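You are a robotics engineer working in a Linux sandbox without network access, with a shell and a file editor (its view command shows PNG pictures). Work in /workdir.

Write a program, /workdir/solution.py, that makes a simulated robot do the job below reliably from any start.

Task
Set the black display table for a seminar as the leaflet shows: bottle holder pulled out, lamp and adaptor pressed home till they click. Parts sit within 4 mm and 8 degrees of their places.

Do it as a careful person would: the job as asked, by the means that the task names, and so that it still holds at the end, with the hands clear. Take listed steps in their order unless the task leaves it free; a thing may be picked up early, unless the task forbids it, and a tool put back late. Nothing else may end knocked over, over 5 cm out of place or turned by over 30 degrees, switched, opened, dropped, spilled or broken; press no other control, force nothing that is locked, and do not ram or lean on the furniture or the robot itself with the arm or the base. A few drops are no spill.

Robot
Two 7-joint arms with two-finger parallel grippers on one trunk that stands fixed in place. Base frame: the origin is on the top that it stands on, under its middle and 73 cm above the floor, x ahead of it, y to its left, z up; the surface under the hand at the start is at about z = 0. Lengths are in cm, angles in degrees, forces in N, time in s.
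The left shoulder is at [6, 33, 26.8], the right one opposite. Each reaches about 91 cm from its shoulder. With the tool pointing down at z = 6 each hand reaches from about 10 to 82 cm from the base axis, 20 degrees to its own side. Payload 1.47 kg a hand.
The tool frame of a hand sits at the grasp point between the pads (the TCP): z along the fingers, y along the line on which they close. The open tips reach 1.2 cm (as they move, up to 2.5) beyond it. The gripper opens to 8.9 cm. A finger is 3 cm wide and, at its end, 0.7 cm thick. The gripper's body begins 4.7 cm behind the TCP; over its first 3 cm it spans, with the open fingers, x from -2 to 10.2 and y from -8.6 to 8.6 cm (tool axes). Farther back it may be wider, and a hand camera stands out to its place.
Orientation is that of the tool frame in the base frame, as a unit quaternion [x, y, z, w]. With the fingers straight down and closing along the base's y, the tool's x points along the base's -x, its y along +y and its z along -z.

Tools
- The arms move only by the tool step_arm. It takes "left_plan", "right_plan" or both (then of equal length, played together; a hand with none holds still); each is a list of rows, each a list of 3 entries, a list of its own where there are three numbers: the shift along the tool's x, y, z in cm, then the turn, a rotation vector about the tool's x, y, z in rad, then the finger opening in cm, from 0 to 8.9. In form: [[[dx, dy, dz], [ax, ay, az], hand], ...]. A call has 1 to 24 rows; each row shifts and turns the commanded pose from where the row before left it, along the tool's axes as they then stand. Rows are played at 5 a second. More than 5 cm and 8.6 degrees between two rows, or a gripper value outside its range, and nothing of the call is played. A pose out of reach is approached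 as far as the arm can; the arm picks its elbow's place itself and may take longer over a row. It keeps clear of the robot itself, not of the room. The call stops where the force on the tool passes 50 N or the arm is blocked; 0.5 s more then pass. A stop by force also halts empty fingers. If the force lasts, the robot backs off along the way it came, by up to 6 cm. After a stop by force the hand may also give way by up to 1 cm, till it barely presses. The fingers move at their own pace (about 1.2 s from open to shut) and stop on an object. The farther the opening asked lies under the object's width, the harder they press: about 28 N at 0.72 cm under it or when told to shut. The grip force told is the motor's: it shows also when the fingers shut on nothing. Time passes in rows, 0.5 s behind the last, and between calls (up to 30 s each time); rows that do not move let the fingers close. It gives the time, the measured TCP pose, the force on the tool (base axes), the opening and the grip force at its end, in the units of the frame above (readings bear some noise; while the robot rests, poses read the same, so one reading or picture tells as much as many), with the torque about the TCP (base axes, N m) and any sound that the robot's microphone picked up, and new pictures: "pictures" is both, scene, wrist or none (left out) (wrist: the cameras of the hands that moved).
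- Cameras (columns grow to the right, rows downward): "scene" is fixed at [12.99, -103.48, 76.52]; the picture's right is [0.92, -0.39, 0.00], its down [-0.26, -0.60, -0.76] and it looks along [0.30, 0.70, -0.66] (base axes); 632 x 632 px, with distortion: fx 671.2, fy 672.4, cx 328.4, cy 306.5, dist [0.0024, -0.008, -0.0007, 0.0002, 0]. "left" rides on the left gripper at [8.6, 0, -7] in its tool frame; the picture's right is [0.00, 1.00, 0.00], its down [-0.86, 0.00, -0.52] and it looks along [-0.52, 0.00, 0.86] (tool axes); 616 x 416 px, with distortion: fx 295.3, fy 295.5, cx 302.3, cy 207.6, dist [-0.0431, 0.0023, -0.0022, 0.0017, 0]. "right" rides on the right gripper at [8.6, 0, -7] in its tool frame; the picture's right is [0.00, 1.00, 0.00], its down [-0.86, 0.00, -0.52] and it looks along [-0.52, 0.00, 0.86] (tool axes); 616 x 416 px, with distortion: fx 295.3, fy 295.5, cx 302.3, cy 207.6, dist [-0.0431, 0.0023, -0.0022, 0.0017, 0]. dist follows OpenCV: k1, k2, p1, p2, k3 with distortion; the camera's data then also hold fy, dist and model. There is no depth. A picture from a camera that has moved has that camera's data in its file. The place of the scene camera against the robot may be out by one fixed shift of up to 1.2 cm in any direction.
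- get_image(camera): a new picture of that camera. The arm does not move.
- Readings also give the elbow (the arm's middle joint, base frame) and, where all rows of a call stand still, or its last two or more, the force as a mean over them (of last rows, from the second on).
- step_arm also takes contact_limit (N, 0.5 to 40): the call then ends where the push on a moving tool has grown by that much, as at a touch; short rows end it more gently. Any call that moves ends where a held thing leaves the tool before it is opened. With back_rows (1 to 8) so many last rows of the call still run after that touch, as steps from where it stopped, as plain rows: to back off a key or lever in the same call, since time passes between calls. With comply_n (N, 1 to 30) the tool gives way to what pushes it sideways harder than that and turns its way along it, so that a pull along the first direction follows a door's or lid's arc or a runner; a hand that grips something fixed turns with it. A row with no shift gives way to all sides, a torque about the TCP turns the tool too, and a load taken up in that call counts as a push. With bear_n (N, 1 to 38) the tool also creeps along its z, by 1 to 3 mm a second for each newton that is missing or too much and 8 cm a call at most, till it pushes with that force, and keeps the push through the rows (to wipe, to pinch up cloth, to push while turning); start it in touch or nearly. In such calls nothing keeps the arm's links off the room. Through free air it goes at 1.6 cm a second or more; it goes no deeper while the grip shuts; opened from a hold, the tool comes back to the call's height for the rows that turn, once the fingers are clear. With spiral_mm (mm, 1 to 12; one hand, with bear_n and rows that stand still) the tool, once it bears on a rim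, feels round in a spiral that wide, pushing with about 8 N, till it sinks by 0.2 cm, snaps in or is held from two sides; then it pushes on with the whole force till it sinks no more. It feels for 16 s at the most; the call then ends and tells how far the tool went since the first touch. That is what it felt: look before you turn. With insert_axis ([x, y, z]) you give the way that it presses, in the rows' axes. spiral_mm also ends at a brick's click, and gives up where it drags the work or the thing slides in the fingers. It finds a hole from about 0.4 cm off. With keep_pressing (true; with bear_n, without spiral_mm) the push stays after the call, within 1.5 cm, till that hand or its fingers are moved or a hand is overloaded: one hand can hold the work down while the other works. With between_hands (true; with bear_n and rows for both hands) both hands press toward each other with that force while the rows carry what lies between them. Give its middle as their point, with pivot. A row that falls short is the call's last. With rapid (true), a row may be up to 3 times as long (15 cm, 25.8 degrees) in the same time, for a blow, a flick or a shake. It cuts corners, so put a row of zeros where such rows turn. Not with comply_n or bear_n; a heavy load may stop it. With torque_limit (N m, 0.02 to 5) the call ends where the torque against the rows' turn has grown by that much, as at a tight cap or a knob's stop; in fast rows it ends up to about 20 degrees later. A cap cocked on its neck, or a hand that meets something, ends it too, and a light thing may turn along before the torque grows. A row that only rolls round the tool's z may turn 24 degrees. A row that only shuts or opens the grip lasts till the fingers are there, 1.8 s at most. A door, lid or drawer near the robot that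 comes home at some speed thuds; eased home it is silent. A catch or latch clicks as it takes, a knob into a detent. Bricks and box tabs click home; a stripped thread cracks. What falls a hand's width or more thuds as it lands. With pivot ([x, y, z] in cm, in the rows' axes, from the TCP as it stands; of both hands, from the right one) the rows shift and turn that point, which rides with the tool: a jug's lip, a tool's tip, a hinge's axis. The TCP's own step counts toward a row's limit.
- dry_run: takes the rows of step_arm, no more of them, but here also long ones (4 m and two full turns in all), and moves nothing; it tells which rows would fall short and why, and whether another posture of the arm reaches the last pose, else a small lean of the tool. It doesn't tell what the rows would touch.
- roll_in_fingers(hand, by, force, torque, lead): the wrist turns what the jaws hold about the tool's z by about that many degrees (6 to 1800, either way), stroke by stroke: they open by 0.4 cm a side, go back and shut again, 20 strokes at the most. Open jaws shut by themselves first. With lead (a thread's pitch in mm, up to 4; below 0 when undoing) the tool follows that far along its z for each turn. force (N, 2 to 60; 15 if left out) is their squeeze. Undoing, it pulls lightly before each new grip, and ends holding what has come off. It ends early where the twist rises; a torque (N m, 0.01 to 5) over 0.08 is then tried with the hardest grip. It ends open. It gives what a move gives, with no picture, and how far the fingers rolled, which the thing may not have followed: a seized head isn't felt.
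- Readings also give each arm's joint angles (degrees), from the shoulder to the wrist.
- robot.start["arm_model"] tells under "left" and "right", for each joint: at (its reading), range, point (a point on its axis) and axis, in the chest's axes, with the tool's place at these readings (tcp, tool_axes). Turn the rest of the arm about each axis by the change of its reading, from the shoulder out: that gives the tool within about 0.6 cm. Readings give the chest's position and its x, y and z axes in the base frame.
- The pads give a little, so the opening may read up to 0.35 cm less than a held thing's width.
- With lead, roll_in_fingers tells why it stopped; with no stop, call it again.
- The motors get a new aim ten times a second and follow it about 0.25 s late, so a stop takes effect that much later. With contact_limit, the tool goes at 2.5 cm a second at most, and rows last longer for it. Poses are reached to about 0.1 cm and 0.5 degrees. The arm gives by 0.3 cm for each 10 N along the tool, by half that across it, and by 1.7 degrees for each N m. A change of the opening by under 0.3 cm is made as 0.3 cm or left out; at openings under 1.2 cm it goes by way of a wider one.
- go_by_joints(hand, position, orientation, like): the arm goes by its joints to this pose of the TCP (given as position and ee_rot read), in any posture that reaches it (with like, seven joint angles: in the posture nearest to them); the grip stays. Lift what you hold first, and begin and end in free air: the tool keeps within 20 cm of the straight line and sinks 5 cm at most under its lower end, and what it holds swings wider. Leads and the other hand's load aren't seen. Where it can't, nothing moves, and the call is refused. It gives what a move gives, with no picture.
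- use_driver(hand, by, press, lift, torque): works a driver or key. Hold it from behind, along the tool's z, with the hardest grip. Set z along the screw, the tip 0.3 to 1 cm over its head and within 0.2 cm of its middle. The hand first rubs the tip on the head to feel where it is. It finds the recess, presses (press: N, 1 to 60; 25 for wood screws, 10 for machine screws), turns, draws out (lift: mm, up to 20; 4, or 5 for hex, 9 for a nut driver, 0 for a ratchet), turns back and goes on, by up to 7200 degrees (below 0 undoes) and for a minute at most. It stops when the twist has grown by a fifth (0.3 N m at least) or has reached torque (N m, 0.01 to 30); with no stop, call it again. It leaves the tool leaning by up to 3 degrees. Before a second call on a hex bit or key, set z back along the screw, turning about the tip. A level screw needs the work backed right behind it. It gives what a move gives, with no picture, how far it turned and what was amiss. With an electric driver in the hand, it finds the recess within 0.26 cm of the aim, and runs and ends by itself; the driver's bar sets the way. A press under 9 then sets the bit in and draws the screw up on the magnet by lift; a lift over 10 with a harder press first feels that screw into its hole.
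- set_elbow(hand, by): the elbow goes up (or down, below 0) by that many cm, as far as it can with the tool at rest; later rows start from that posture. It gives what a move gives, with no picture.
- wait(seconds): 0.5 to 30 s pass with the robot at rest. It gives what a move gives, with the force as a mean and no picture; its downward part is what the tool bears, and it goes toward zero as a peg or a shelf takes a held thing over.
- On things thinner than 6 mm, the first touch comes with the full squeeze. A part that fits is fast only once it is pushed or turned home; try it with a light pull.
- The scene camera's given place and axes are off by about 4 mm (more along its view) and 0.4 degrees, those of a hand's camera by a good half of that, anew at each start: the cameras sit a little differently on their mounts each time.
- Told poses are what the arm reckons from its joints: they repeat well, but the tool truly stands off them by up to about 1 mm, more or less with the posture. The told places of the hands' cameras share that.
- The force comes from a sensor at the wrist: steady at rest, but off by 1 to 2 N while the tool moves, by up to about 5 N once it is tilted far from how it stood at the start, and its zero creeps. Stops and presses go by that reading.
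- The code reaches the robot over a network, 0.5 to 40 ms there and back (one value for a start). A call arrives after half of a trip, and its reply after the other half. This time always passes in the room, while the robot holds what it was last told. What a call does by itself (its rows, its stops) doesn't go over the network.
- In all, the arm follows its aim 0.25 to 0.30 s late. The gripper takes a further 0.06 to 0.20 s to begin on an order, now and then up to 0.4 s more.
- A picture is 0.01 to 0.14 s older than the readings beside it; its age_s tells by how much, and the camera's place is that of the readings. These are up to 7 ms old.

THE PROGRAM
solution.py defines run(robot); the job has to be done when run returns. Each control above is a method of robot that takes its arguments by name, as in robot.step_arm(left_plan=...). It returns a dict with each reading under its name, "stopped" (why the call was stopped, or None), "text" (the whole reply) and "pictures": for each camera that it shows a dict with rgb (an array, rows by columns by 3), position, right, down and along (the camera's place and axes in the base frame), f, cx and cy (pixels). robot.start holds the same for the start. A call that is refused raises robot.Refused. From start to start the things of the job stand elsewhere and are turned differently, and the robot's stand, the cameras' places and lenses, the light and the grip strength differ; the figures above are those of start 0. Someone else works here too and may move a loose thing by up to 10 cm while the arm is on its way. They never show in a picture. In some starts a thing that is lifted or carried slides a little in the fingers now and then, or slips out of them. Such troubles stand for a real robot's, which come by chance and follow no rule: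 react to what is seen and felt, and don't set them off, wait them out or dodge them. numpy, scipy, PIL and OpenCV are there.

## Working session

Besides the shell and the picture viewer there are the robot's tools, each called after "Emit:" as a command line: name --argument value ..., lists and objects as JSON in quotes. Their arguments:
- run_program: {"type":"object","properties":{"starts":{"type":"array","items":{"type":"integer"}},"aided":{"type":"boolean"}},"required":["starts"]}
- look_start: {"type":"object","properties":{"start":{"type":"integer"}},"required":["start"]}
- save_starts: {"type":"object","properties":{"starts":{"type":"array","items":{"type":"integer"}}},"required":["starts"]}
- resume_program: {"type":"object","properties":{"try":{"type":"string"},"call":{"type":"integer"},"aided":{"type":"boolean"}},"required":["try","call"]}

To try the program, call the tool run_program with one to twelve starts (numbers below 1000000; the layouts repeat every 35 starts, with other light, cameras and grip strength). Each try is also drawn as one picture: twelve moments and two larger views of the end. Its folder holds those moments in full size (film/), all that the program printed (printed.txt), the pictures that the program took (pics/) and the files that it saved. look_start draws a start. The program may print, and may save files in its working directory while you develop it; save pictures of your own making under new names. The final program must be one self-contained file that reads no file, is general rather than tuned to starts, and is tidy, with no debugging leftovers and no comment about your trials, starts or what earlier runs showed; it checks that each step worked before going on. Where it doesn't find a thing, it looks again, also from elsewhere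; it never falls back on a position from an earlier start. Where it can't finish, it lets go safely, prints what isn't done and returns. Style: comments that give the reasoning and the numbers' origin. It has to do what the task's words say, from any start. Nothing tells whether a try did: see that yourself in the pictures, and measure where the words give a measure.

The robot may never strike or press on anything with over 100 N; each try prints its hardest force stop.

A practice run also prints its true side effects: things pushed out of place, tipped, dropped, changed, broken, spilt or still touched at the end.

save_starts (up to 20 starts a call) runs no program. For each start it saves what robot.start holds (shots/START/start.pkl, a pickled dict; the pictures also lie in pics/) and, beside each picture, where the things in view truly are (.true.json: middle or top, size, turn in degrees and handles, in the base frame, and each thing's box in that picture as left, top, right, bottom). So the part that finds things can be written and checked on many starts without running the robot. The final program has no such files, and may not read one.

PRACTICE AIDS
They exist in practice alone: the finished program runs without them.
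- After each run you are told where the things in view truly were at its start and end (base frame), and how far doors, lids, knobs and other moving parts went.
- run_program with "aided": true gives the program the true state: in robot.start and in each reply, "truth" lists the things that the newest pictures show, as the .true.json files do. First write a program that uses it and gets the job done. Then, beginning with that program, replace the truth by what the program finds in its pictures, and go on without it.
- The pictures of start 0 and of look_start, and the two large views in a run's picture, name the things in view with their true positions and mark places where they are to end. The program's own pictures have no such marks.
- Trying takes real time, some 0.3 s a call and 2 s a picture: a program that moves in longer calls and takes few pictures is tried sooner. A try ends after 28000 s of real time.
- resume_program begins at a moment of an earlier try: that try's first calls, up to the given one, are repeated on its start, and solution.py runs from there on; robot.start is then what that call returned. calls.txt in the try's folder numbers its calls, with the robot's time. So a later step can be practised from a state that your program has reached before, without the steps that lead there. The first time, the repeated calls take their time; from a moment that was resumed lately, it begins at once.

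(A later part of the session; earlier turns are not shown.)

```bash
cd /workdir && ls -la . src dev runs && wc -l src/* dev/*.py && cat src/10_geometry.py src/20_shapes.py
```

```text
.:
total 108
drwxr-xr-x  9 agent agent  4096 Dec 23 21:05 .
drwxr-xr-x 22 root  root   4096 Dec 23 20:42 ..
drwxr-xr-x  2 agent agent  4096 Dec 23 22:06 dev
drwxr-xr-x  2 agent agent  4096 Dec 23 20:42 pics
drwxr-xr-x 24 agent agent  4096 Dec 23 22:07 runs
drwxr-xr-x 37 agent agent  4096 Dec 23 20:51 shots
-rw-r--r--  1 agent agent 72249 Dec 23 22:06 solution.py
drwxr-xr-x  2 agent agent  4096 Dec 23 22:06 src
drwxr-xr-x  3 agent agent  4096 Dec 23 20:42 start0
drwxr-xr-x  2 agent agent  4096 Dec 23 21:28 v

dev:
total 104
drwxr-xr-x 2 agent agent 4096 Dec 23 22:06 .
drwxr-xr-x 9 agent agent 4096 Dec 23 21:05 ..
-rw-r--r-- 1 agent agent 2739 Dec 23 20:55 base.py
-rw-r--r-- 1 agent agent  534 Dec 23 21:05 build.py
-rw-r--r-- 1 agent agent  457 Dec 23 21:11 cal1.pkl
-rw-r--r-- 1 agent agent  594 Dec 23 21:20 calls.py
-rw-r--r-- 1 agent agent 1670 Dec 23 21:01 data.py
-rw-r--r-- 1 agent agent  727 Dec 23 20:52 e1.py
-rw-r--r-- 1 agent agent 1137 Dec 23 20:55 e2.py
-rw-r--r-- 1 agent agent 1103 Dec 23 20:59 e3.py
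-rw-r--r-- 1 agent agent 2223 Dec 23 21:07 e4.py
-rw-r--r-- 1 agent agent 5037 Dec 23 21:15 e5.py
-rw-r--r-- 1 agent agent 1626 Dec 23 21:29 e6.py
-rw-r--r-- 1 agent agent 5352 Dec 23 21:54 e7.py
-rw-r--r-- 1 agent agent 1697 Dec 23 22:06 e8.py
-rw-r--r-- 1 agent agent 3169 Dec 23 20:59 kin.py
-rw-r--r-- 1 agent agent 3138 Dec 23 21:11 m_table.py
-rw-r--r-- 1 agent agent 1604 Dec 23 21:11 meas.py
-rw-r--r-- 1 agent agent  826 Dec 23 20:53 mont.py
-rw-r--r-- 1 agent agent   87 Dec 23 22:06 opt.py
-rw-r--r-- 1 agent agent  977 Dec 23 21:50 plantest.py
-rw-r--r-- 1 agent agent 1825 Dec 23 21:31 rec.py
-rw-r--r-- 1 agent agent 2742 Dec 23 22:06 stub.py
-rw-r--r-- 1 agent agent 1614 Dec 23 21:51 why.py

runs:
total 96
drwxr-xr-x 24 agent agent 4096 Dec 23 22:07 .
drwxr-xr-x  9 agent agent 4096 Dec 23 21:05 ..
drwxr-xr-x  3 agent agent 4096 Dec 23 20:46 002_start1
drwxr-xr-x  4 agent agent 4096 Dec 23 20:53 004_start1
drwxr-xr-x  4 agent agent 4096 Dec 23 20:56 005_start1
drwxr-xr-x  4 agent agent 4096 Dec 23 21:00 006_start1
drwxr-xr-x  4 agent agent 4096 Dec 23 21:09 007_start1
drwxr-xr-x  4 agent agent 4096 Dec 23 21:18 008_start1
drwxr-xr-x  4 agent agent 4096 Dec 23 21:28 009_start0
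drwxr-xr-x  4 agent agent 4096 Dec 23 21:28 009_start8
drwxr-xr-x  4 agent agent 4096 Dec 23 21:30 010_start35
drwxr-xr-x  4 agent agent 4096 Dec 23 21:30 010_start36
drwxr-xr-x  4 agent agent 4096 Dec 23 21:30 010_start37
drwxr-xr-x  4 agent agent 4096 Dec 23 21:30 010_start38
drwxr-xr-x  4 agent agent 4096 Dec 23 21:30 010_start39
drwxr-xr-x  4 agent agent 4096 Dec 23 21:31 010_start40
drwxr-xr-x  4 agent agent 4096 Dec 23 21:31 010_start41
drwxr-xr-x  4 agent agent 4096 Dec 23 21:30 010_start42
drwxr-xr-x  4 agent agent 4096 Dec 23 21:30 010_start43
drwxr-xr-x  4 agent agent 4096 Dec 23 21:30 010_start44
drwxr-xr-x  4 agent agent 4096 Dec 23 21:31 010_start45
drwxr-xr-x  4 agent agent 4096 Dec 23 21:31 010_start46
drwxr-xr-x  4 agent agent 4096 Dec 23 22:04 011_start43
drwxr-xr-x  4 agent agent 4096 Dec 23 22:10 012_start43

src:
total 84
drwxr-xr-x 2 agent agent  4096 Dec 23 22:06 .
drwxr-xr-x 9 agent agent  4096 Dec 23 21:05 ..
-rw-r--r-- 1 agent agent  2360 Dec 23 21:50 10_geometry.py
-rw-r--r-- 1 agent agent  7704 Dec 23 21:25 20_shapes.py
-rw-r--r-- 1 agent agent  8538 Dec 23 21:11 30_camera.py
-rw-r--r-- 1 agent agent 10627 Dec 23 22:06 40_parts.py
-rw-r--r-- 1 agent agent  8153 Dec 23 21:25 50_arm.py
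-rw-r--r-- 1 agent agent 11723 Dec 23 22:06 55_motion.py
-rw-r--r-- 1 agent agent  8643 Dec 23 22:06 60_planning.py
-rw-r--r-- 1 agent agent  8128 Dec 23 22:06 80_job.py
    95 src/10_geometry.py
   158 src/20_shapes.py
   167 src/30_camera.py
   186 src/40_parts.py
   155 src/50_arm.py
   234 src/55_motion.py
   153 src/60_planning.py
   186 src/80_job.py
    56 dev/base.py
     9 dev/build.py
    15 dev/calls.py
    30 dev/data.py
    18 dev/e1.py
    28 dev/e2.py
    25 dev/e3.py
    42 dev/e4.py
    73 dev/e5.py
    26 dev/e6.py
    85 dev/e7.py
    32 dev/e8.py
    61 dev/kin.py
    44 dev/m_table.py
    28 dev/meas.py
    18 dev/mont.py
     1 dev/opt.py
    19 dev/plantest.py
    30 dev/rec.py
    45 dev/stub.py
    27 dev/why.py
  2046 total
import collections
import functools
import heapq
import itertools

import cv2
import numpy as np
from scipy.spatial.transform import Rotation

HANDS = ("left", "right")
UP = np.array([0.0, 0.0, 1.0])


class Trouble(Exception):
    """A step did not work; the message says what was seen or felt."""


# ---------------------------------------------------------------------------
# Poses: 4 x 4 matrices, lengths in cm, angles in degrees unless named otherwise
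# ---------------------------------------------------------------------------

def at(x=0.0, y=0.0, z=0.0):
    pose = np.eye(4)
    pose[:3, 3] = x, y, z
    return pose


def turn(axis, degrees):
    i, j = {"x": (1, 2), "y": (2, 0), "z": (0, 1)}[axis]
    c, s = np.cos(np.radians(degrees)), np.sin(np.radians(degrees))
    pose = np.eye(4)
    pose[i, i], pose[i, j], pose[j, i], pose[j, j] = c, -s, s, c
    return pose


def flat(x, y, yaw, z=0.0):
    return at(x, y, z) @ turn("z", yaw)


def raised(pose, by):
    return at(0, 0, by) @ pose


def twist(six):
    """The pose made of a shift (cm) and a rotation vector (rad)."""
    pose = at(*six[:3])
    pose[:3, :3] = cv2.Rodrigues(np.array(six[3:], float))[0]
    return pose


def rotation_vector(pose):
    return cv2.Rodrigues(np.ascontiguousarray(pose[:3, :3]))[0].ravel()


def inverse(pose):
    back = np.eye(4)
    back[:3, :3] = pose[:3, :3].T
    back[:3, 3] = -pose[:3, :3].T @ pose[:3, 3]
    return back


def carry(pose, points):
    return np.asarray(points, float) @ pose[:3, :3].T + pose[:3, 3]


def place_of(pose):
    return pose[:3, 3]


def yaw_of(pose):
    return np.degrees(np.arctan2(pose[1, 0], pose[0, 0]))


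def length(vectors):
    return np.linalg.norm(vectors, axis=-1)


def unit(vectors):
    return vectors / np.maximum(length(vectors), 1e-9)[..., None]


def gap(a, b):
    """Distance (cm) and angle (degrees) between two poses."""
    return length(place_of(a) - place_of(b)), np.degrees(length(rotation_vector(inverse(a) @ b)))


def between(a, b, share):
    """The pose that share of the way from a to b, along a straight line."""
    pose = a @ twist([0, 0, 0, *(share * rotation_vector(inverse(a) @ b))])
    pose[:3, 3] = place_of(a) + share * (place_of(b) - place_of(a))
    return pose


# Fingers straight down, closing along y, the hand's camera on the robot's side.
DOWN = turn("y", 180)
# ---------------------------------------------------------------------------
# Shapes: what a thing looks like (pieces, marks) and what room it takes (boxes)
# ---------------------------------------------------------------------------

def box_corners(low, high):
    return np.array(list(itertools.product(*zip(low, high))), float)


def ring(radius, z, x=0.0, y=0.0, count=24):
    angle = np.linspace(0, 2 * np.pi, count, endpoint=False)
    return np.column_stack([x + radius * np.cos(angle), y + radius * np.sin(angle), np.full(count, z)])


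def oblong(x, y, z, deep, wide):
    """The corners of a level rectangle about (x, y), anticlockwise."""
    return np.array([(x + i * deep / 2, y + j * wide / 2, z) for i, j in ((-1, -1), (1, -1), (1, 1), (-1, 1))])


def along(corners, spacing, closed=True):
    """Evenly spaced points on a polyline, with its direction there and each point's leg."""
    if closed:
        corners = np.vstack([corners, corners[:1]])
    legs = np.diff(corners, axis=0)
    ends = np.cumsum(length(legs))
    count = max(2, int(round(ends[-1] / spacing)))
    way = (np.arange(count) + 0.5) * ends[-1] / count
    leg = np.searchsorted(ends, way)
    directions = unit(legs[leg])
    return corners[leg + 1] - (ends[leg] - way)[:, None] * directions, directions, leg


class Piece:
    """A convex piece of a thing: the hull of its corners, with edges rounded by radius."""

    def __init__(self, corners, paint=None, radius=0.0):
        self.corners, self.paint, self.radius = np.array(corners, float), paint, radius

    @classmethod
    def box(cls, low, high, paint=None, radius=0.0):
        return cls(box_corners(np.add(low, radius), np.subtract(high, radius)), paint, radius)


class Mark:
    """A line on a face, anticlockwise about the face's normal. paint is the colour on
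    its left, or 'light' or 'dark' if that side is just the lighter or darker one."""

    def __init__(self, corners, paint=None, normal=UP, closed=True):
        self.corners, self.paint = np.array(corners, float), paint
        self.normal, self.closed = np.array(normal, float), closed


class Lines:
    """Points on the lines that a camera sees of a shape, in the shape's frame."""

    def __init__(self, points, directions, outward, paints, sources):
        self.points, self.directions, self.outward = points, directions, outward
        self.paints, self.sources = paints, sources

    def only(self, keep):
        return Lines(self.points[keep], self.directions[keep], self.outward[keep],
                     self.paints[keep], self.sources[keep])

    def __len__(self):
        return len(self.points)


class Shape:
    def __init__(self, pieces=(), marks=(), spacing=0.3):
        self.pieces, self.marks, self.spacing = list(pieces), list(marks), spacing
        self.middle = np.vstack([part.corners for part in self.pieces + self.marks]).mean(axis=0)

    def lines(self, eye, coarser=1.0):
        """The pieces' outlines and the marks that face the eye."""
        spacing = self.spacing * coarser
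        ahead = unit(self.middle - eye)
        across = unit(np.cross(ahead, np.eye(3)[np.argmin(np.abs(ahead))]))
        screen = np.array([across, np.cross(ahead, across)]).T

        def on_screen(points):
            return (points - eye) @ screen / np.maximum((points - eye) @ ahead, 0.5)[:, None]

        found, hulls = [], []
        for piece in self.pieces:
            order = cv2.convexHull(on_screen(piece.corners).astype(np.float32), returnPoints=False).ravel()
            rim = piece.corners[order]
            points, directions, _ = along(rim, spacing)
            outward = unit(np.cross(directions, points - eye))
            outward *= np.sign(((points - piece.corners.mean(axis=0)) * outward).sum(axis=1))[:, None]
            found.append([points + piece.radius * outward, directions, outward, piece.paint])
            grown = np.vstack([rim, found[-1][0]])
            hulls.append(cv2.convexHull(on_screen(grown).astype(np.float32))[:, 0])
        # Where two pieces overlap in the picture, neither shows an outline.
        for i, part in enumerate(found):
            spots = on_screen(part[0] + 0.1 * part[2])
            free = np.ones(len(spots), bool)
            for hull in hulls[:i] + hulls[i + 1:]:
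                side, reach = np.roll(hull, -1, axis=0) - hull, spots[:, None] - hull
                free &= (side[:, 0] * reach[..., 1] - side[:, 1] * reach[..., 0] < 0).any(axis=1)
            part[:3] = [column[free] for column in part[:3]]
        for mark in self.marks:
            points, directions, _ = along(mark.corners, spacing, mark.closed)
            facing = unit(eye - points) @ mark.normal > 0.25
            found.append([points[facing], directions[facing],
                          np.cross(directions[facing], mark.normal), mark.paint])
        return Lines(*(np.vstack([part[i] for part in found]) for i in range(3)),
                     np.concatenate([np.full(len(part[0]), part[3] or "", "U8") for part in found]),
                     np.concatenate([np.full(len(part[0]), i) for i, part in enumerate(found)]))


class Box:
    """A box from low to high in the frame pose, its upright edges rounded by corner."""

    def __init__(self, low, high, corner=0.0, pose=np.eye(4)):
        self.low, self.high = np.array(low, float), np.array(high, float)
        self.corner, self.pose = corner, pose

    def placed(self, pose):
        return Box(self.low, self.high, self.corner, pose @ self.pose)

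    def hides(self, eye, points, margin=0.0):
        """Which of the points lie behind this box, seen from the eye."""
        back = inverse(self.pose)
        start = carry(back, eye)
        ray = carry(back, points) - start
        ray[np.abs(ray) < 1e-9] = 1e-9
        one, other = (self.low - margin - start) / ray, (self.high + margin - start) / ray
        enter, leave = np.minimum(one, other).max(axis=1), np.maximum(one, other).min(axis=1)
        return (enter < leave) & (leave > 0) & (enter < 1 - (0.05 + 2 * margin) / length(ray))

    def spheres(self):
        """The box filled with spheres, for a thing that the hand carries."""
        size = self.high - self.low
        radius = max(min(size.min() / 2, 0.8), min(self.corner, size.min() / 2))
        steps = [np.linspace(low + radius, high - radius, int(np.ceil((high - low - 2 * radius) / 1.5 - 1e-6)) + 1)
                 for low, high in zip(self.low, self.high)]
        centres = carry(self.pose, list(itertools.product(*steps)))
        return np.column_stack([centres, np.full(len(centres), radius)])


class Obstacles:
    """Boxes, stacked so that many spheres can be tested against them at once."""

    def __init__(self, boxes):
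        backs = np.array([at(*-(box.low + box.high) / 2) @ inverse(box.pose) for box in boxes])
        self.turns, self.shifts = backs[:, :3, :3].reshape(-1, 3).T, backs[:, :3, 3]
        self.corners = np.array([box.corner for box in boxes])
        self.halves = np.array([(box.high - box.low) / 2 - [box.corner, box.corner, 0] for box in boxes])

    def clearances(self, spheres):
        """Each sphere's distance from each box; below 0 inside."""
        spheres = spheres.reshape(-1, 4)
        local = (spheres[:, :3] @ self.turns).reshape(len(spheres), -1, 3) + self.shifts
        over = np.abs(local) - self.halves
        level = (np.hypot(np.maximum(over[..., 0], 0), np.maximum(over[..., 1], 0))
                 + np.minimum(over[..., :2].max(axis=-1), 0) - self.corners)
        distance = (np.hypot(np.maximum(level, 0), np.maximum(over[..., 2], 0))
                    + np.minimum(np.maximum(level, over[..., 2]), 0))
        return distance - spheres[:, 3:]
```

```bash
cd /workdir && cat src/30_camera.py src/40_parts.py
```

```text
# ---------------------------------------------------------------------------
# Pictures, and fitting shapes to the edges in them
# ---------------------------------------------------------------------------

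def step_up(value, low, high):
    return np.clip((value - low) / (high - low), 0, 1)


def paint_map(rgb, paint):
    """How well each pixel matches a colour, 0 to 1. Colour ratios are used, so that
    shade and exposure do not matter; rgb has been balanced to white."""
    red, green, blue = np.moveaxis(np.log(rgb + 6.0), -1, 0)
    if paint == "green":
        return step_up(green - red, -0.09, 0.0) * step_up(green - blue, 0.35, 0.6)
    if paint == "blue":
        return step_up(blue - red, 0.25, 0.55) * step_up(blue - green, 0.08, 0.2) * step_up(green - red, 0, 0.15)
    if paint == "purple":
        return step_up(blue - green, 0.25, 0.5) * step_up(red - green, 0.03, 0.2)
    if paint == "teal":
        return step_up(green - red, 0.25, 0.55) * step_up(green - blue, -0.15, -0.03)
    if paint == "white":
        return step_up(np.hypot(red - blue, 2 * green - red - blue), 0.36, 0.2) * step_up(green, 4.0, 4.6)
    return step_up(green, 4.6, 3.9)  # black


def pick(image, pixels):
    """The image's values at sub-pixel places of any shape."""
    spots = pixels.reshape(-1, 2).astype(np.float32)
    # OpenCV takes maps of fewer than 32767 columns only.
    padded = np.resize(spots, (-(-len(spots) // 1024), 1024, 2))
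    values = cv2.remap(image, padded, None, cv2.INTER_LINEAR, borderMode=cv2.BORDER_REPLICATE)
    return values.reshape(-1, *image.shape[2:])[:len(spots)].reshape(*pixels.shape[:-1], *image.shape[2:])


class Camera:
    """What is learned about one camera: the error of its mount and its colour cast."""

    def __init__(self):
        self.error = np.eye(4)
        self.gain = np.ones(3, np.float32)


def finger_boxes(opening):
    """The fingers and their links as they hide things from the hand's camera."""
    half, tip = opening / 2, tip_reach(opening)
    boxes = []
    for side in (np.eye(4), turn("z", 180)):
        boxes += [Box((-1.7, half, tip - 1.4), (1.7, half + 0.85, tip + 0.12), pose=side),
                  Box((-1.75, half, tip - 4.0), (1.75, half + 1.45, tip - 1.1), pose=side),
                  Box((-1.9, half, -9), (1.9, half + 5, tip - 3.2), pose=side)]
    return boxes + [Box((-3.5, -5.4, -15), (3.0, 5.4, -4.2))]


class Shot:
    """One picture with its camera. tool and opening are given for a hand's camera."""

    def __init__(self, picture, camera, tool=None, opening=None):
        self.camera, self.tool = camera, tool
        self.raw = picture["rgb"]
        self.focal = np.array([picture["f"], picture.get("fy", picture["f"])])
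        self.centre = np.array([picture["cx"], picture["cy"]])
        self.dist = np.array(picture.get("dist", np.zeros(5)), float)
        self.told = at(*picture["position"])
        self.told[:3, :3] = Rotation.from_matrix(
            np.column_stack([picture["right"], picture["down"], picture["along"]])).as_matrix()
        self.own = [] if tool is None else [box.placed(tool) for box in finger_boxes(opening)]
        self.smooth = cv2.GaussianBlur(self.raw.astype(np.float32), (0, 0), 0.6)
        self.maps = {}

    @property
    def pose(self):
        return self.told @ self.camera.error

    @property
    def eye(self):
        return place_of(self.pose)

    def painted(self, paint):
        key = (paint, *self.camera.gain)
        if key not in self.maps:
            self.maps[key] = paint_map(self.smooth * self.camera.gain, paint).astype(np.float32)
        return self.maps[key]

    def project(self, points):
        local = carry(inverse(self.pose), points)
        # Far outside the picture the lens model folds back, so such rays are clipped.
        x, y = np.moveaxis(np.clip(local[..., :2] / np.maximum(local[..., 2:], 0.1), -1.8, 1.8), -1, 0)
        k1, k2, p1, p2, k3 = self.dist
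        r2 = x * x + y * y
        radial = 1 + r2 * (k1 + r2 * (k2 + r2 * k3))
        return self.centre + self.focal * np.stack([x * radial + 2 * p1 * x * y + p2 * (r2 + 2 * x * x),
                                                    y * radial + 2 * p2 * x * y + p1 * (r2 + 2 * y * y)], axis=-1)

    def on_level(self, pixels, z):
        """Where the rays through these pixels meet the height z."""
        matrix = np.array([[self.focal[0], 0, self.centre[0]], [0, self.focal[1], self.centre[1]], [0, 0, 1]])
        spots = cv2.undistortPoints(np.array(pixels, float).reshape(-1, 1, 2), matrix, self.dist)[:, 0]
        rays = np.column_stack([spots, np.ones(len(spots))]) @ self.pose[:3, :3].T
        return self.eye + rays * ((z - self.eye[2]) / np.minimum(rays[:, 2], -0.05))[:, None]

    def sees(self, points, boxes=(), border=4):
        """Which points are in the picture and not behind the fingers or the boxes."""
        points = np.atleast_2d(points)
        pixels = self.project(points)
        seen = ((pixels > border) & (pixels < np.array(self.raw.shape[1::-1]) - 1 - border)).all(axis=1)
        seen &= (points - self.eye) @ self.pose[:3, 2] > 2
        for box in self.own:
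            seen &= ~box.hides(self.eye, points)
        for box in boxes:
            seen &= ~box.hides(self.eye, points, margin=0.15)
        return seen

    def lines(self, shape, pose, boxes=(), coarser=1.0):
        """The lines of the shape that this picture should show."""
        lines = shape.lines(carry(inverse(pose), self.eye), coarser)
        if not len(lines):
            return lines
        return lines.only(self.sees(carry(pose, lines.points + 0.02 * lines.outward), boxes))

    def draw(self, lines, pose):
        """The lines' pixels, and unit vectors across them that point outward."""
        pixels = self.project(carry(pose, lines.points))
        onward = unit(self.project(carry(pose, lines.points + 0.02 * lines.directions)) - pixels)
        across = onward[:, ::-1] * [1, -1]
        outward = self.project(carry(pose, lines.points + 0.02 * lines.outward)) - pixels
        return pixels, across * np.where((across * outward).sum(axis=1) < 0, -1, 1)[:, None]

    def edge_strength(self, pixels, across, paints, reach):
        """Offsets across each line (pixels), and how much each looks like its edge."""
        offsets = np.arange(-reach - 2, reach + 2.1, 0.5)
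        spots = pixels[:, None] + offsets[:, None] * across[:, None]
        sideways = 1.2 * across[:, None, ::-1] * [1, -1]
        colour = sum(pick(self.smooth, spots + k * sideways) for k in (-1, 0, 1)) / 3
        change = colour[:, 5:-3] - colour[:, 3:-5]
        # Contrast counts against the brightness there; 25 levels keep grain in the dark down.
        strength = length(change) / (length(colour[:, 1:-7] + colour[:, 7:-1]) / 2 + 25)
        for paint in set(paints) - {""}:
            rows = paints == paint
            if paint in ("light", "dark"):
                strength[rows] *= (change[rows].sum(axis=-1) < 0) == (paint == "light")
            else:
                match = pick(self.painted(paint), spots[rows])
                strength[rows] *= 0.25 + 0.75 * np.clip(match[:, :-8] - match[:, 8:], 0, 1)
        return offsets[4:-4], strength

    def edges(self, pixels, across, paints, reach):
        """The best edge within reach across each line: its offset, and a weight 0 to 1."""
        offsets, strength = self.edge_strength(pixels, across, paints, reach + 0.5)
        before, middle, after = strength[:, :-2], strength[:, 1:-1], strength[:, 2:]
        offsets = offsets[1:-1]
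        merit = np.sqrt(middle) * (middle >= before) * (middle > after) * np.exp(-0.5 * (offsets / reach) ** 2)
        best = (np.arange(len(pixels)), merit.argmax(axis=1))
        bend = np.minimum(before[best] - 2 * middle[best] + after[best], -1e-9)
        offset = offsets[best[1]] + 0.25 * np.clip((before[best] - after[best]) / bend, -1, 1)
        return offset, (merit[best] > 0) * step_up(middle[best], 0.015, 0.07)

    def slopes(self, points, across):
        """Pixels across each line for a cm along each base axis."""
        pixels = self.project(points)
        return np.column_stack([((self.project(points + 0.01 * axis) - pixels) * across).sum(axis=1) * 100
                                for axis in np.eye(3)])


def lever(points, slopes, frame):
    """Pixels for each cm and rad by which the points move in that frame."""
    local, slopes = carry(inverse(frame), points), slopes @ frame[:3, :3]
    return np.hstack([slopes, np.cross(local, slopes)])
# ---------------------------------------------------------------------------
# The things of the job. Sizes were measured with the hand cameras and by touch.
# ---------------------------------------------------------------------------

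# The table's frame: origin on the worktop under the middle of its front edge,
# x away from the robot, y to the left.
TOP = 6.7                      # height of the table's top
POCKET = (9.92, 6.85)          # for the pen block; its rim stands 0.2 proud
SOCKET = (10.42, -10.11)       # for the adaptor; its plate stands 0.3 proud
LAMP_FOOT = (9.92, -22.29)     # for the post; its rim stands 0.2 proud
SLOT_X, LONG_SLOT_Y, SHORT_SLOT_Y = 2.74, -1.49, -18.43
SLOT_WIDTH, SLOT_DEPTH = 1.46, 1.3
HOLDER_Y, HOLDER_TRAVEL = 18.3, 8.6
BLOCK_HOLES = (-1.6, 1.6)
HUB = 5.6                      # the lamp head's socket lies this far along its x
WEDGE = 33                     # degrees by which a device leans in its slot
ALL_ROUND = range(0, 360, 30)
ROLLS = (0, 12, -12)
SPARE = 1.2       # the fingers open this much wider than what they take or leave
VIEW_RISE = 9.0   # from this far above a grip, the camera has the part in its middle

WORKTOP = Box((-60, -200, -20), (200, 200, 0))
# Other jobs stand to both sides, with leaflets of their own at the back, before the wall.
SURROUNDINGS = [Box((-15, 46, 0), (45, 110, 7)), Box((13, 53, 0), (45, 110, 35)),
                Box((-15, -110, 0), (45, -47, 7)), Box((10, -110, 0), (45, -49, 35)),
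                Box((42, -200, 0), (60, 200, 200))]


def centred(size, corner=0.0):
    return Box(-np.array(size) / 2, np.array(size) / 2, corner)


# A way to take a part: the width held, and the tool's pose in the part's frame.
# A rough grip serves to move the part, but not to fit it.
Grip = collections.namedtuple("Grip", "cost width tool rough")


def grips_from_above(point, yaws, width, bite, cost=0.0, rough=False, shifts=(0,), rolls=(0,)):
    """Grips whose tips reach bite under the point. To keep off things beside the part,
    the tool may shift or pitch between the pads, or roll a little against them;
    it then stays higher, so that the tips' corners go no deeper."""
    grips = []
    for yaw, shift, roll, pitch in itertools.product(yaws, shifts, rolls, (0, 15, -15, 30, -30, 45, -45)):
        higher = 1.5 * abs(np.sin(np.radians(pitch))) + (width + SPARE) / 2 * abs(np.sin(np.radians(roll)))
        tool = (at(*point) @ at(0, 0, higher - bite) @ turn("z", yaw) @ at(shift, 0, 0) @ DOWN
                @ turn("x", roll) @ turn("y", pitch) @ at(0, 0, -tip_reach(width)))
        grips.append(Grip(cost + abs(pitch) / 10 + abs(roll) / 4 + 1.5 * abs(shift), width, tool, rough or roll != 0))
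    return grips


class Part:
    """A thing, with its pose once it has been found. The frame of a loose part lies
    in its middle, z up as it stands."""

    def __init__(self, name, shape, boxes, grips=(), alike=(0,)):
        self.name, self.shape, self.boxes = name, shape, boxes
        self.grips = sorted(grips, key=lambda grip: grip.cost)
        self.alike = [turn("z", yaw) for yaw in alike]   # turns that leave it the same
        self.pose = None

    def spheres(self):
        return np.vstack([box.spheres() for box in self.boxes])

    def offset(self, pose):
        """Distance and angle between the part and pose, turns that leave it the same aside."""
        if len(self.alike) == len(ALL_ROUND):
            return gap(self.pose, pose)[0], np.degrees(np.arccos(min(1.0, self.pose[:3, 2] @ pose[:3, 2])))
        return min((gap(self.pose @ alike, pose) for alike in self.alike), key=lambda both: both[1])

    def placed(self):
        return [] if self.pose is None else [box.placed(self.pose) for box in self.boxes]


def make_parts():
    def marker(name):
        return Part(name, Shape([Piece(np.vstack([ring(0.6, 2.2), ring(0.52, 5.8)]), "purple", 0.1),
                                 Piece(np.vstack([ring(0.6, -5.8), ring(0.6, 2.0)]), "white", 0.1)]),
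                    [centred((1.4, 1.4, 11.8), 0.7)],
                    grips_from_above((0, 0, 5.9), ALL_ROUND, 1.4, 3.2), ALL_ROUND)

    parts = [
        Part("table",
             Shape(marks=[Mark(oblong(*POCKET, TOP + 0.2, 4.15, 6.95), "light"),
                          Mark(oblong(*SOCKET, TOP + 0.15, 8.39, 8.39), "light"),
                          Mark(oblong(*LAMP_FOOT, TOP + 0.2, 2.11, 2.11), "light"),
                          Mark(oblong(SLOT_X, LONG_SLOT_Y, TOP, SLOT_WIDTH, 23.41), "dark"),
                          Mark(oblong(SLOT_X, SHORT_SLOT_Y, TOP, SLOT_WIDTH, 8.43), "dark")], spacing=0.4),
             [Box((0, -27.3, 4.9), (40.2, 27.3, TOP), corner=3)]),
        # The leaflet's frame lies under the middle of its lower edge; it leans back by 27 degrees.
        Part("leaflet", None,
             [Box((0, -21, 0), (1, 21, 29.7), pose=at(0, 0, TOP) @ turn("y", 27)),
              Box((7, -21, TOP), (19.3, 21, TOP + 14))]),
        # The holder's frame is the table's, moved to the holder's middle line and out with it.
        Part("bottle holder", None, [Box((0, -4.1, 2), (11.6, 4.1, 4.9)), Box((-1.75, -1, 5.1), (0, 1, 7.1))],
             grips_from_above((-2.05, 0, 7.1), (0, 180), 2.0, 1.9)),
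        Part("marker board", None, [centred((11.6, 14, 3.6))]),
        Part("device block", None, [centred((9, 17, 3))]),
        Part("adaptor rest", None, [centred((6.4, 4.4, 2.5))]),
        Part("pen block",
             Shape([Piece.box((-3, -1.6, -2.2), (3, 1.6, 2.2), "green", 0.1)]),
             [centred((6, 3.2, 4.4))],
             grips_from_above((0, 0, 2.2), (0, 180), 3.2, 1.8, shifts=(0, 1.5, -1.5), rolls=ROLLS)
             + grips_from_above((0, 0, 2.2), (90, 270), 6.0, 1.8, cost=0.7, shifts=(0, 1, -1)), (0, 180)),
        marker("first marker"), marker("second marker"),
        Part("adaptor",
             Shape([Piece.box((-2.2, -1.5, -1.05), (2.2, 1.5, 2.95), "blue", 0.45)]),
             [centred((4.4, 3, 5.9))],
             grips_from_above((0, 0, 2.95), (0, 180), 3.0, 2.8, shifts=(0, 1, -1))
             + grips_from_above((0, 0, 2.95), (0, 180), 3.0, 1.8, cost=1.5, shifts=(0, 1, -1), rolls=ROLLS)
             + grips_from_above((0, 0, 2.95), (90, 270), 4.4, 2.4, cost=0.7, shifts=(0, 0.7, -0.7)), (0, 180)),
        Part("lamp post",
             Shape([Piece.box((-0.6, -0.6, -8.5), (0.6, 0.6, 8.5), None, 0.05)]),
             [centred((1.2, 1.2, 17))],
             grips_from_above((0, 0, 8.5), (0, 90, 180, 270), 1.2, 3.5), (0, 90, 180, 270)),
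        Part("lamp head",
             Shape([Piece.box((-6.9, -1.3, 0.1), (6.9, 1.3, 1), "white", 0.15),
                    Piece.box((4.3, -1.3, -1), (6.9, 1.3, 0.1), "white", 0.05)]),
             [centred((13.8, 2.6, 2))],
             grips_from_above((5.3, 0, 1), (0, 180), 2.6, 1.6, rolls=ROLLS)
             + [grip for x in (3, 0.5, -2.5, -5) for grip in
                grips_from_above((x, 0, 1), (0, 180), 2.6, 1.6, cost=abs(x) / 3, rough=True, rolls=ROLLS)]),
        Part("bottle",
             Shape([Piece(np.vstack([ring(1.5, 6.55), ring(1.5, 8.25)]), "teal", 0.05)]),
             [Box((-2.9, -2.9, -8.3), (2.9, 2.9, 3.7), 2.9), Box((-2.3, -2.3, 1.7), (2.3, 2.3, 6.3), 2.3),
              Box((-1.55, -1.55, 5.2), (1.55, 1.55, 8.3), 1.55)],
             grips_from_above((0, 0, 8.3), ALL_ROUND, 3.1, 1.8), ALL_ROUND),
        # The devices' screens face along their -y.
        Part("tablet", Shape([Piece.box((-10.65, -0.4, -6.9), (10.65, 0.4, 6.9), None, 0.3)]),
             [centred((21.3, 1, 13.8))], grips_from_above((0, 0, 6.9), (0, 180), 0.8, 3.2)),
        Part("phone", Shape([Piece.box((-3.4, -0.4, -7), (3.4, 0.4, 7), None, 0.3)]),
             [centred((6.8, 0.8, 14))], grips_from_above((0, 0, 7), (0, 180), 0.8, 3.2))]
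    return {part.name: part for part in parts}


class Seat:
    """Where a part goes: its pose when home, in the frame of the thing that takes it.
    It enters by depth, under push N. A device in a slot then comes to lean back."""

    def __init__(self, part, base, home, depth, push, clicks=False, leans=False):
        self.part, self.base, self.home = part, base, home
        self.depth, self.push, self.clicks, self.leans = depth, push, clicks, leans

    def leaned(self, degrees):
        """Turned about the slot's middle, with the lower corner kept on the slot's floor."""
        pivot = at(0, 0, self.part.boxes[0].low[2] + self.depth / 2)
        return (self.base.pose @ self.home @ at(0, 0, 0.5 * np.sin(np.radians(degrees)))
                @ pivot @ turn("x", -degrees) @ inverse(pivot))

    @property
    def pose(self):
        """Where the hand brings the part. At 6 degrees a device is sure to tip the
        right way, and the hand keeps off the lamp."""
        return self.leaned(6 if self.leans else 0)

    @property
    def rest(self):
        """Where the part ends. A device wedges in its slot."""
        return self.leaned(WEDGE if self.leans else 0)

    def parting(self, tool, width):
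        """The tool poses and openings by which the hand leaves the part. A device is
        let down on the nearer finger, which backs off to 0.5 cm behind its top edge."""
        if not self.leans:
            return [(tool, width + SPARE), (raised(tool, VIEW_RISE), width + SPARE)]
        upright = self.leaned(0) @ inverse(self.pose) @ tool
        back = self.base.pose[:3, 0] * (7.0 / 2 - 8.0)
        end = at(*back) @ raised(upright, -0.9)
        return [(tool, width + 0.6), (end, 7.0), (raised(end, VIEW_RISE), 7.0)]


def make_seats(parts):
    """The seats, in the leaflet's order."""
    table, block, post = parts["table"], parts["pen block"], parts["lamp post"]
    seats = [Seat(block, table, flat(*POCKET, 90, 6.9), 2.2, 4)]
    seats += [Seat(parts[name], block, at(hole, 0, 4.45), 3.65, 5)
              for name, hole in zip(("first marker", "second marker"), BLOCK_HOLES)]
    seats += [Seat(parts["adaptor"], table, flat(*SOCKET, 90, 8.05), 1.9, 30, clicks=True),
              Seat(post, table, flat(*LAMP_FOOT, 0, 12.7), 2.7, 30, clicks=True),
              Seat(parts["lamp head"], post, flat(0, 0, -90, 8.3) @ at(-HUB, 0, 0), 1.2, 30, clicks=True),
              Seat(parts["bottle"], parts["bottle holder"], at(4.3, 0, 8.3 + 2), 3.0, 4),
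              Seat(parts["tablet"], table, flat(SLOT_X, LONG_SLOT_Y, 90, TOP - SLOT_DEPTH + 6.9),
                   SLOT_DEPTH, 3, leans=True),
              Seat(parts["phone"], table, flat(SLOT_X, SHORT_SLOT_Y, 90, TOP - SLOT_DEPTH + 7),
                   SLOT_DEPTH, 3, leans=True)]
    return {seat.part.name: seat for seat in seats}
```

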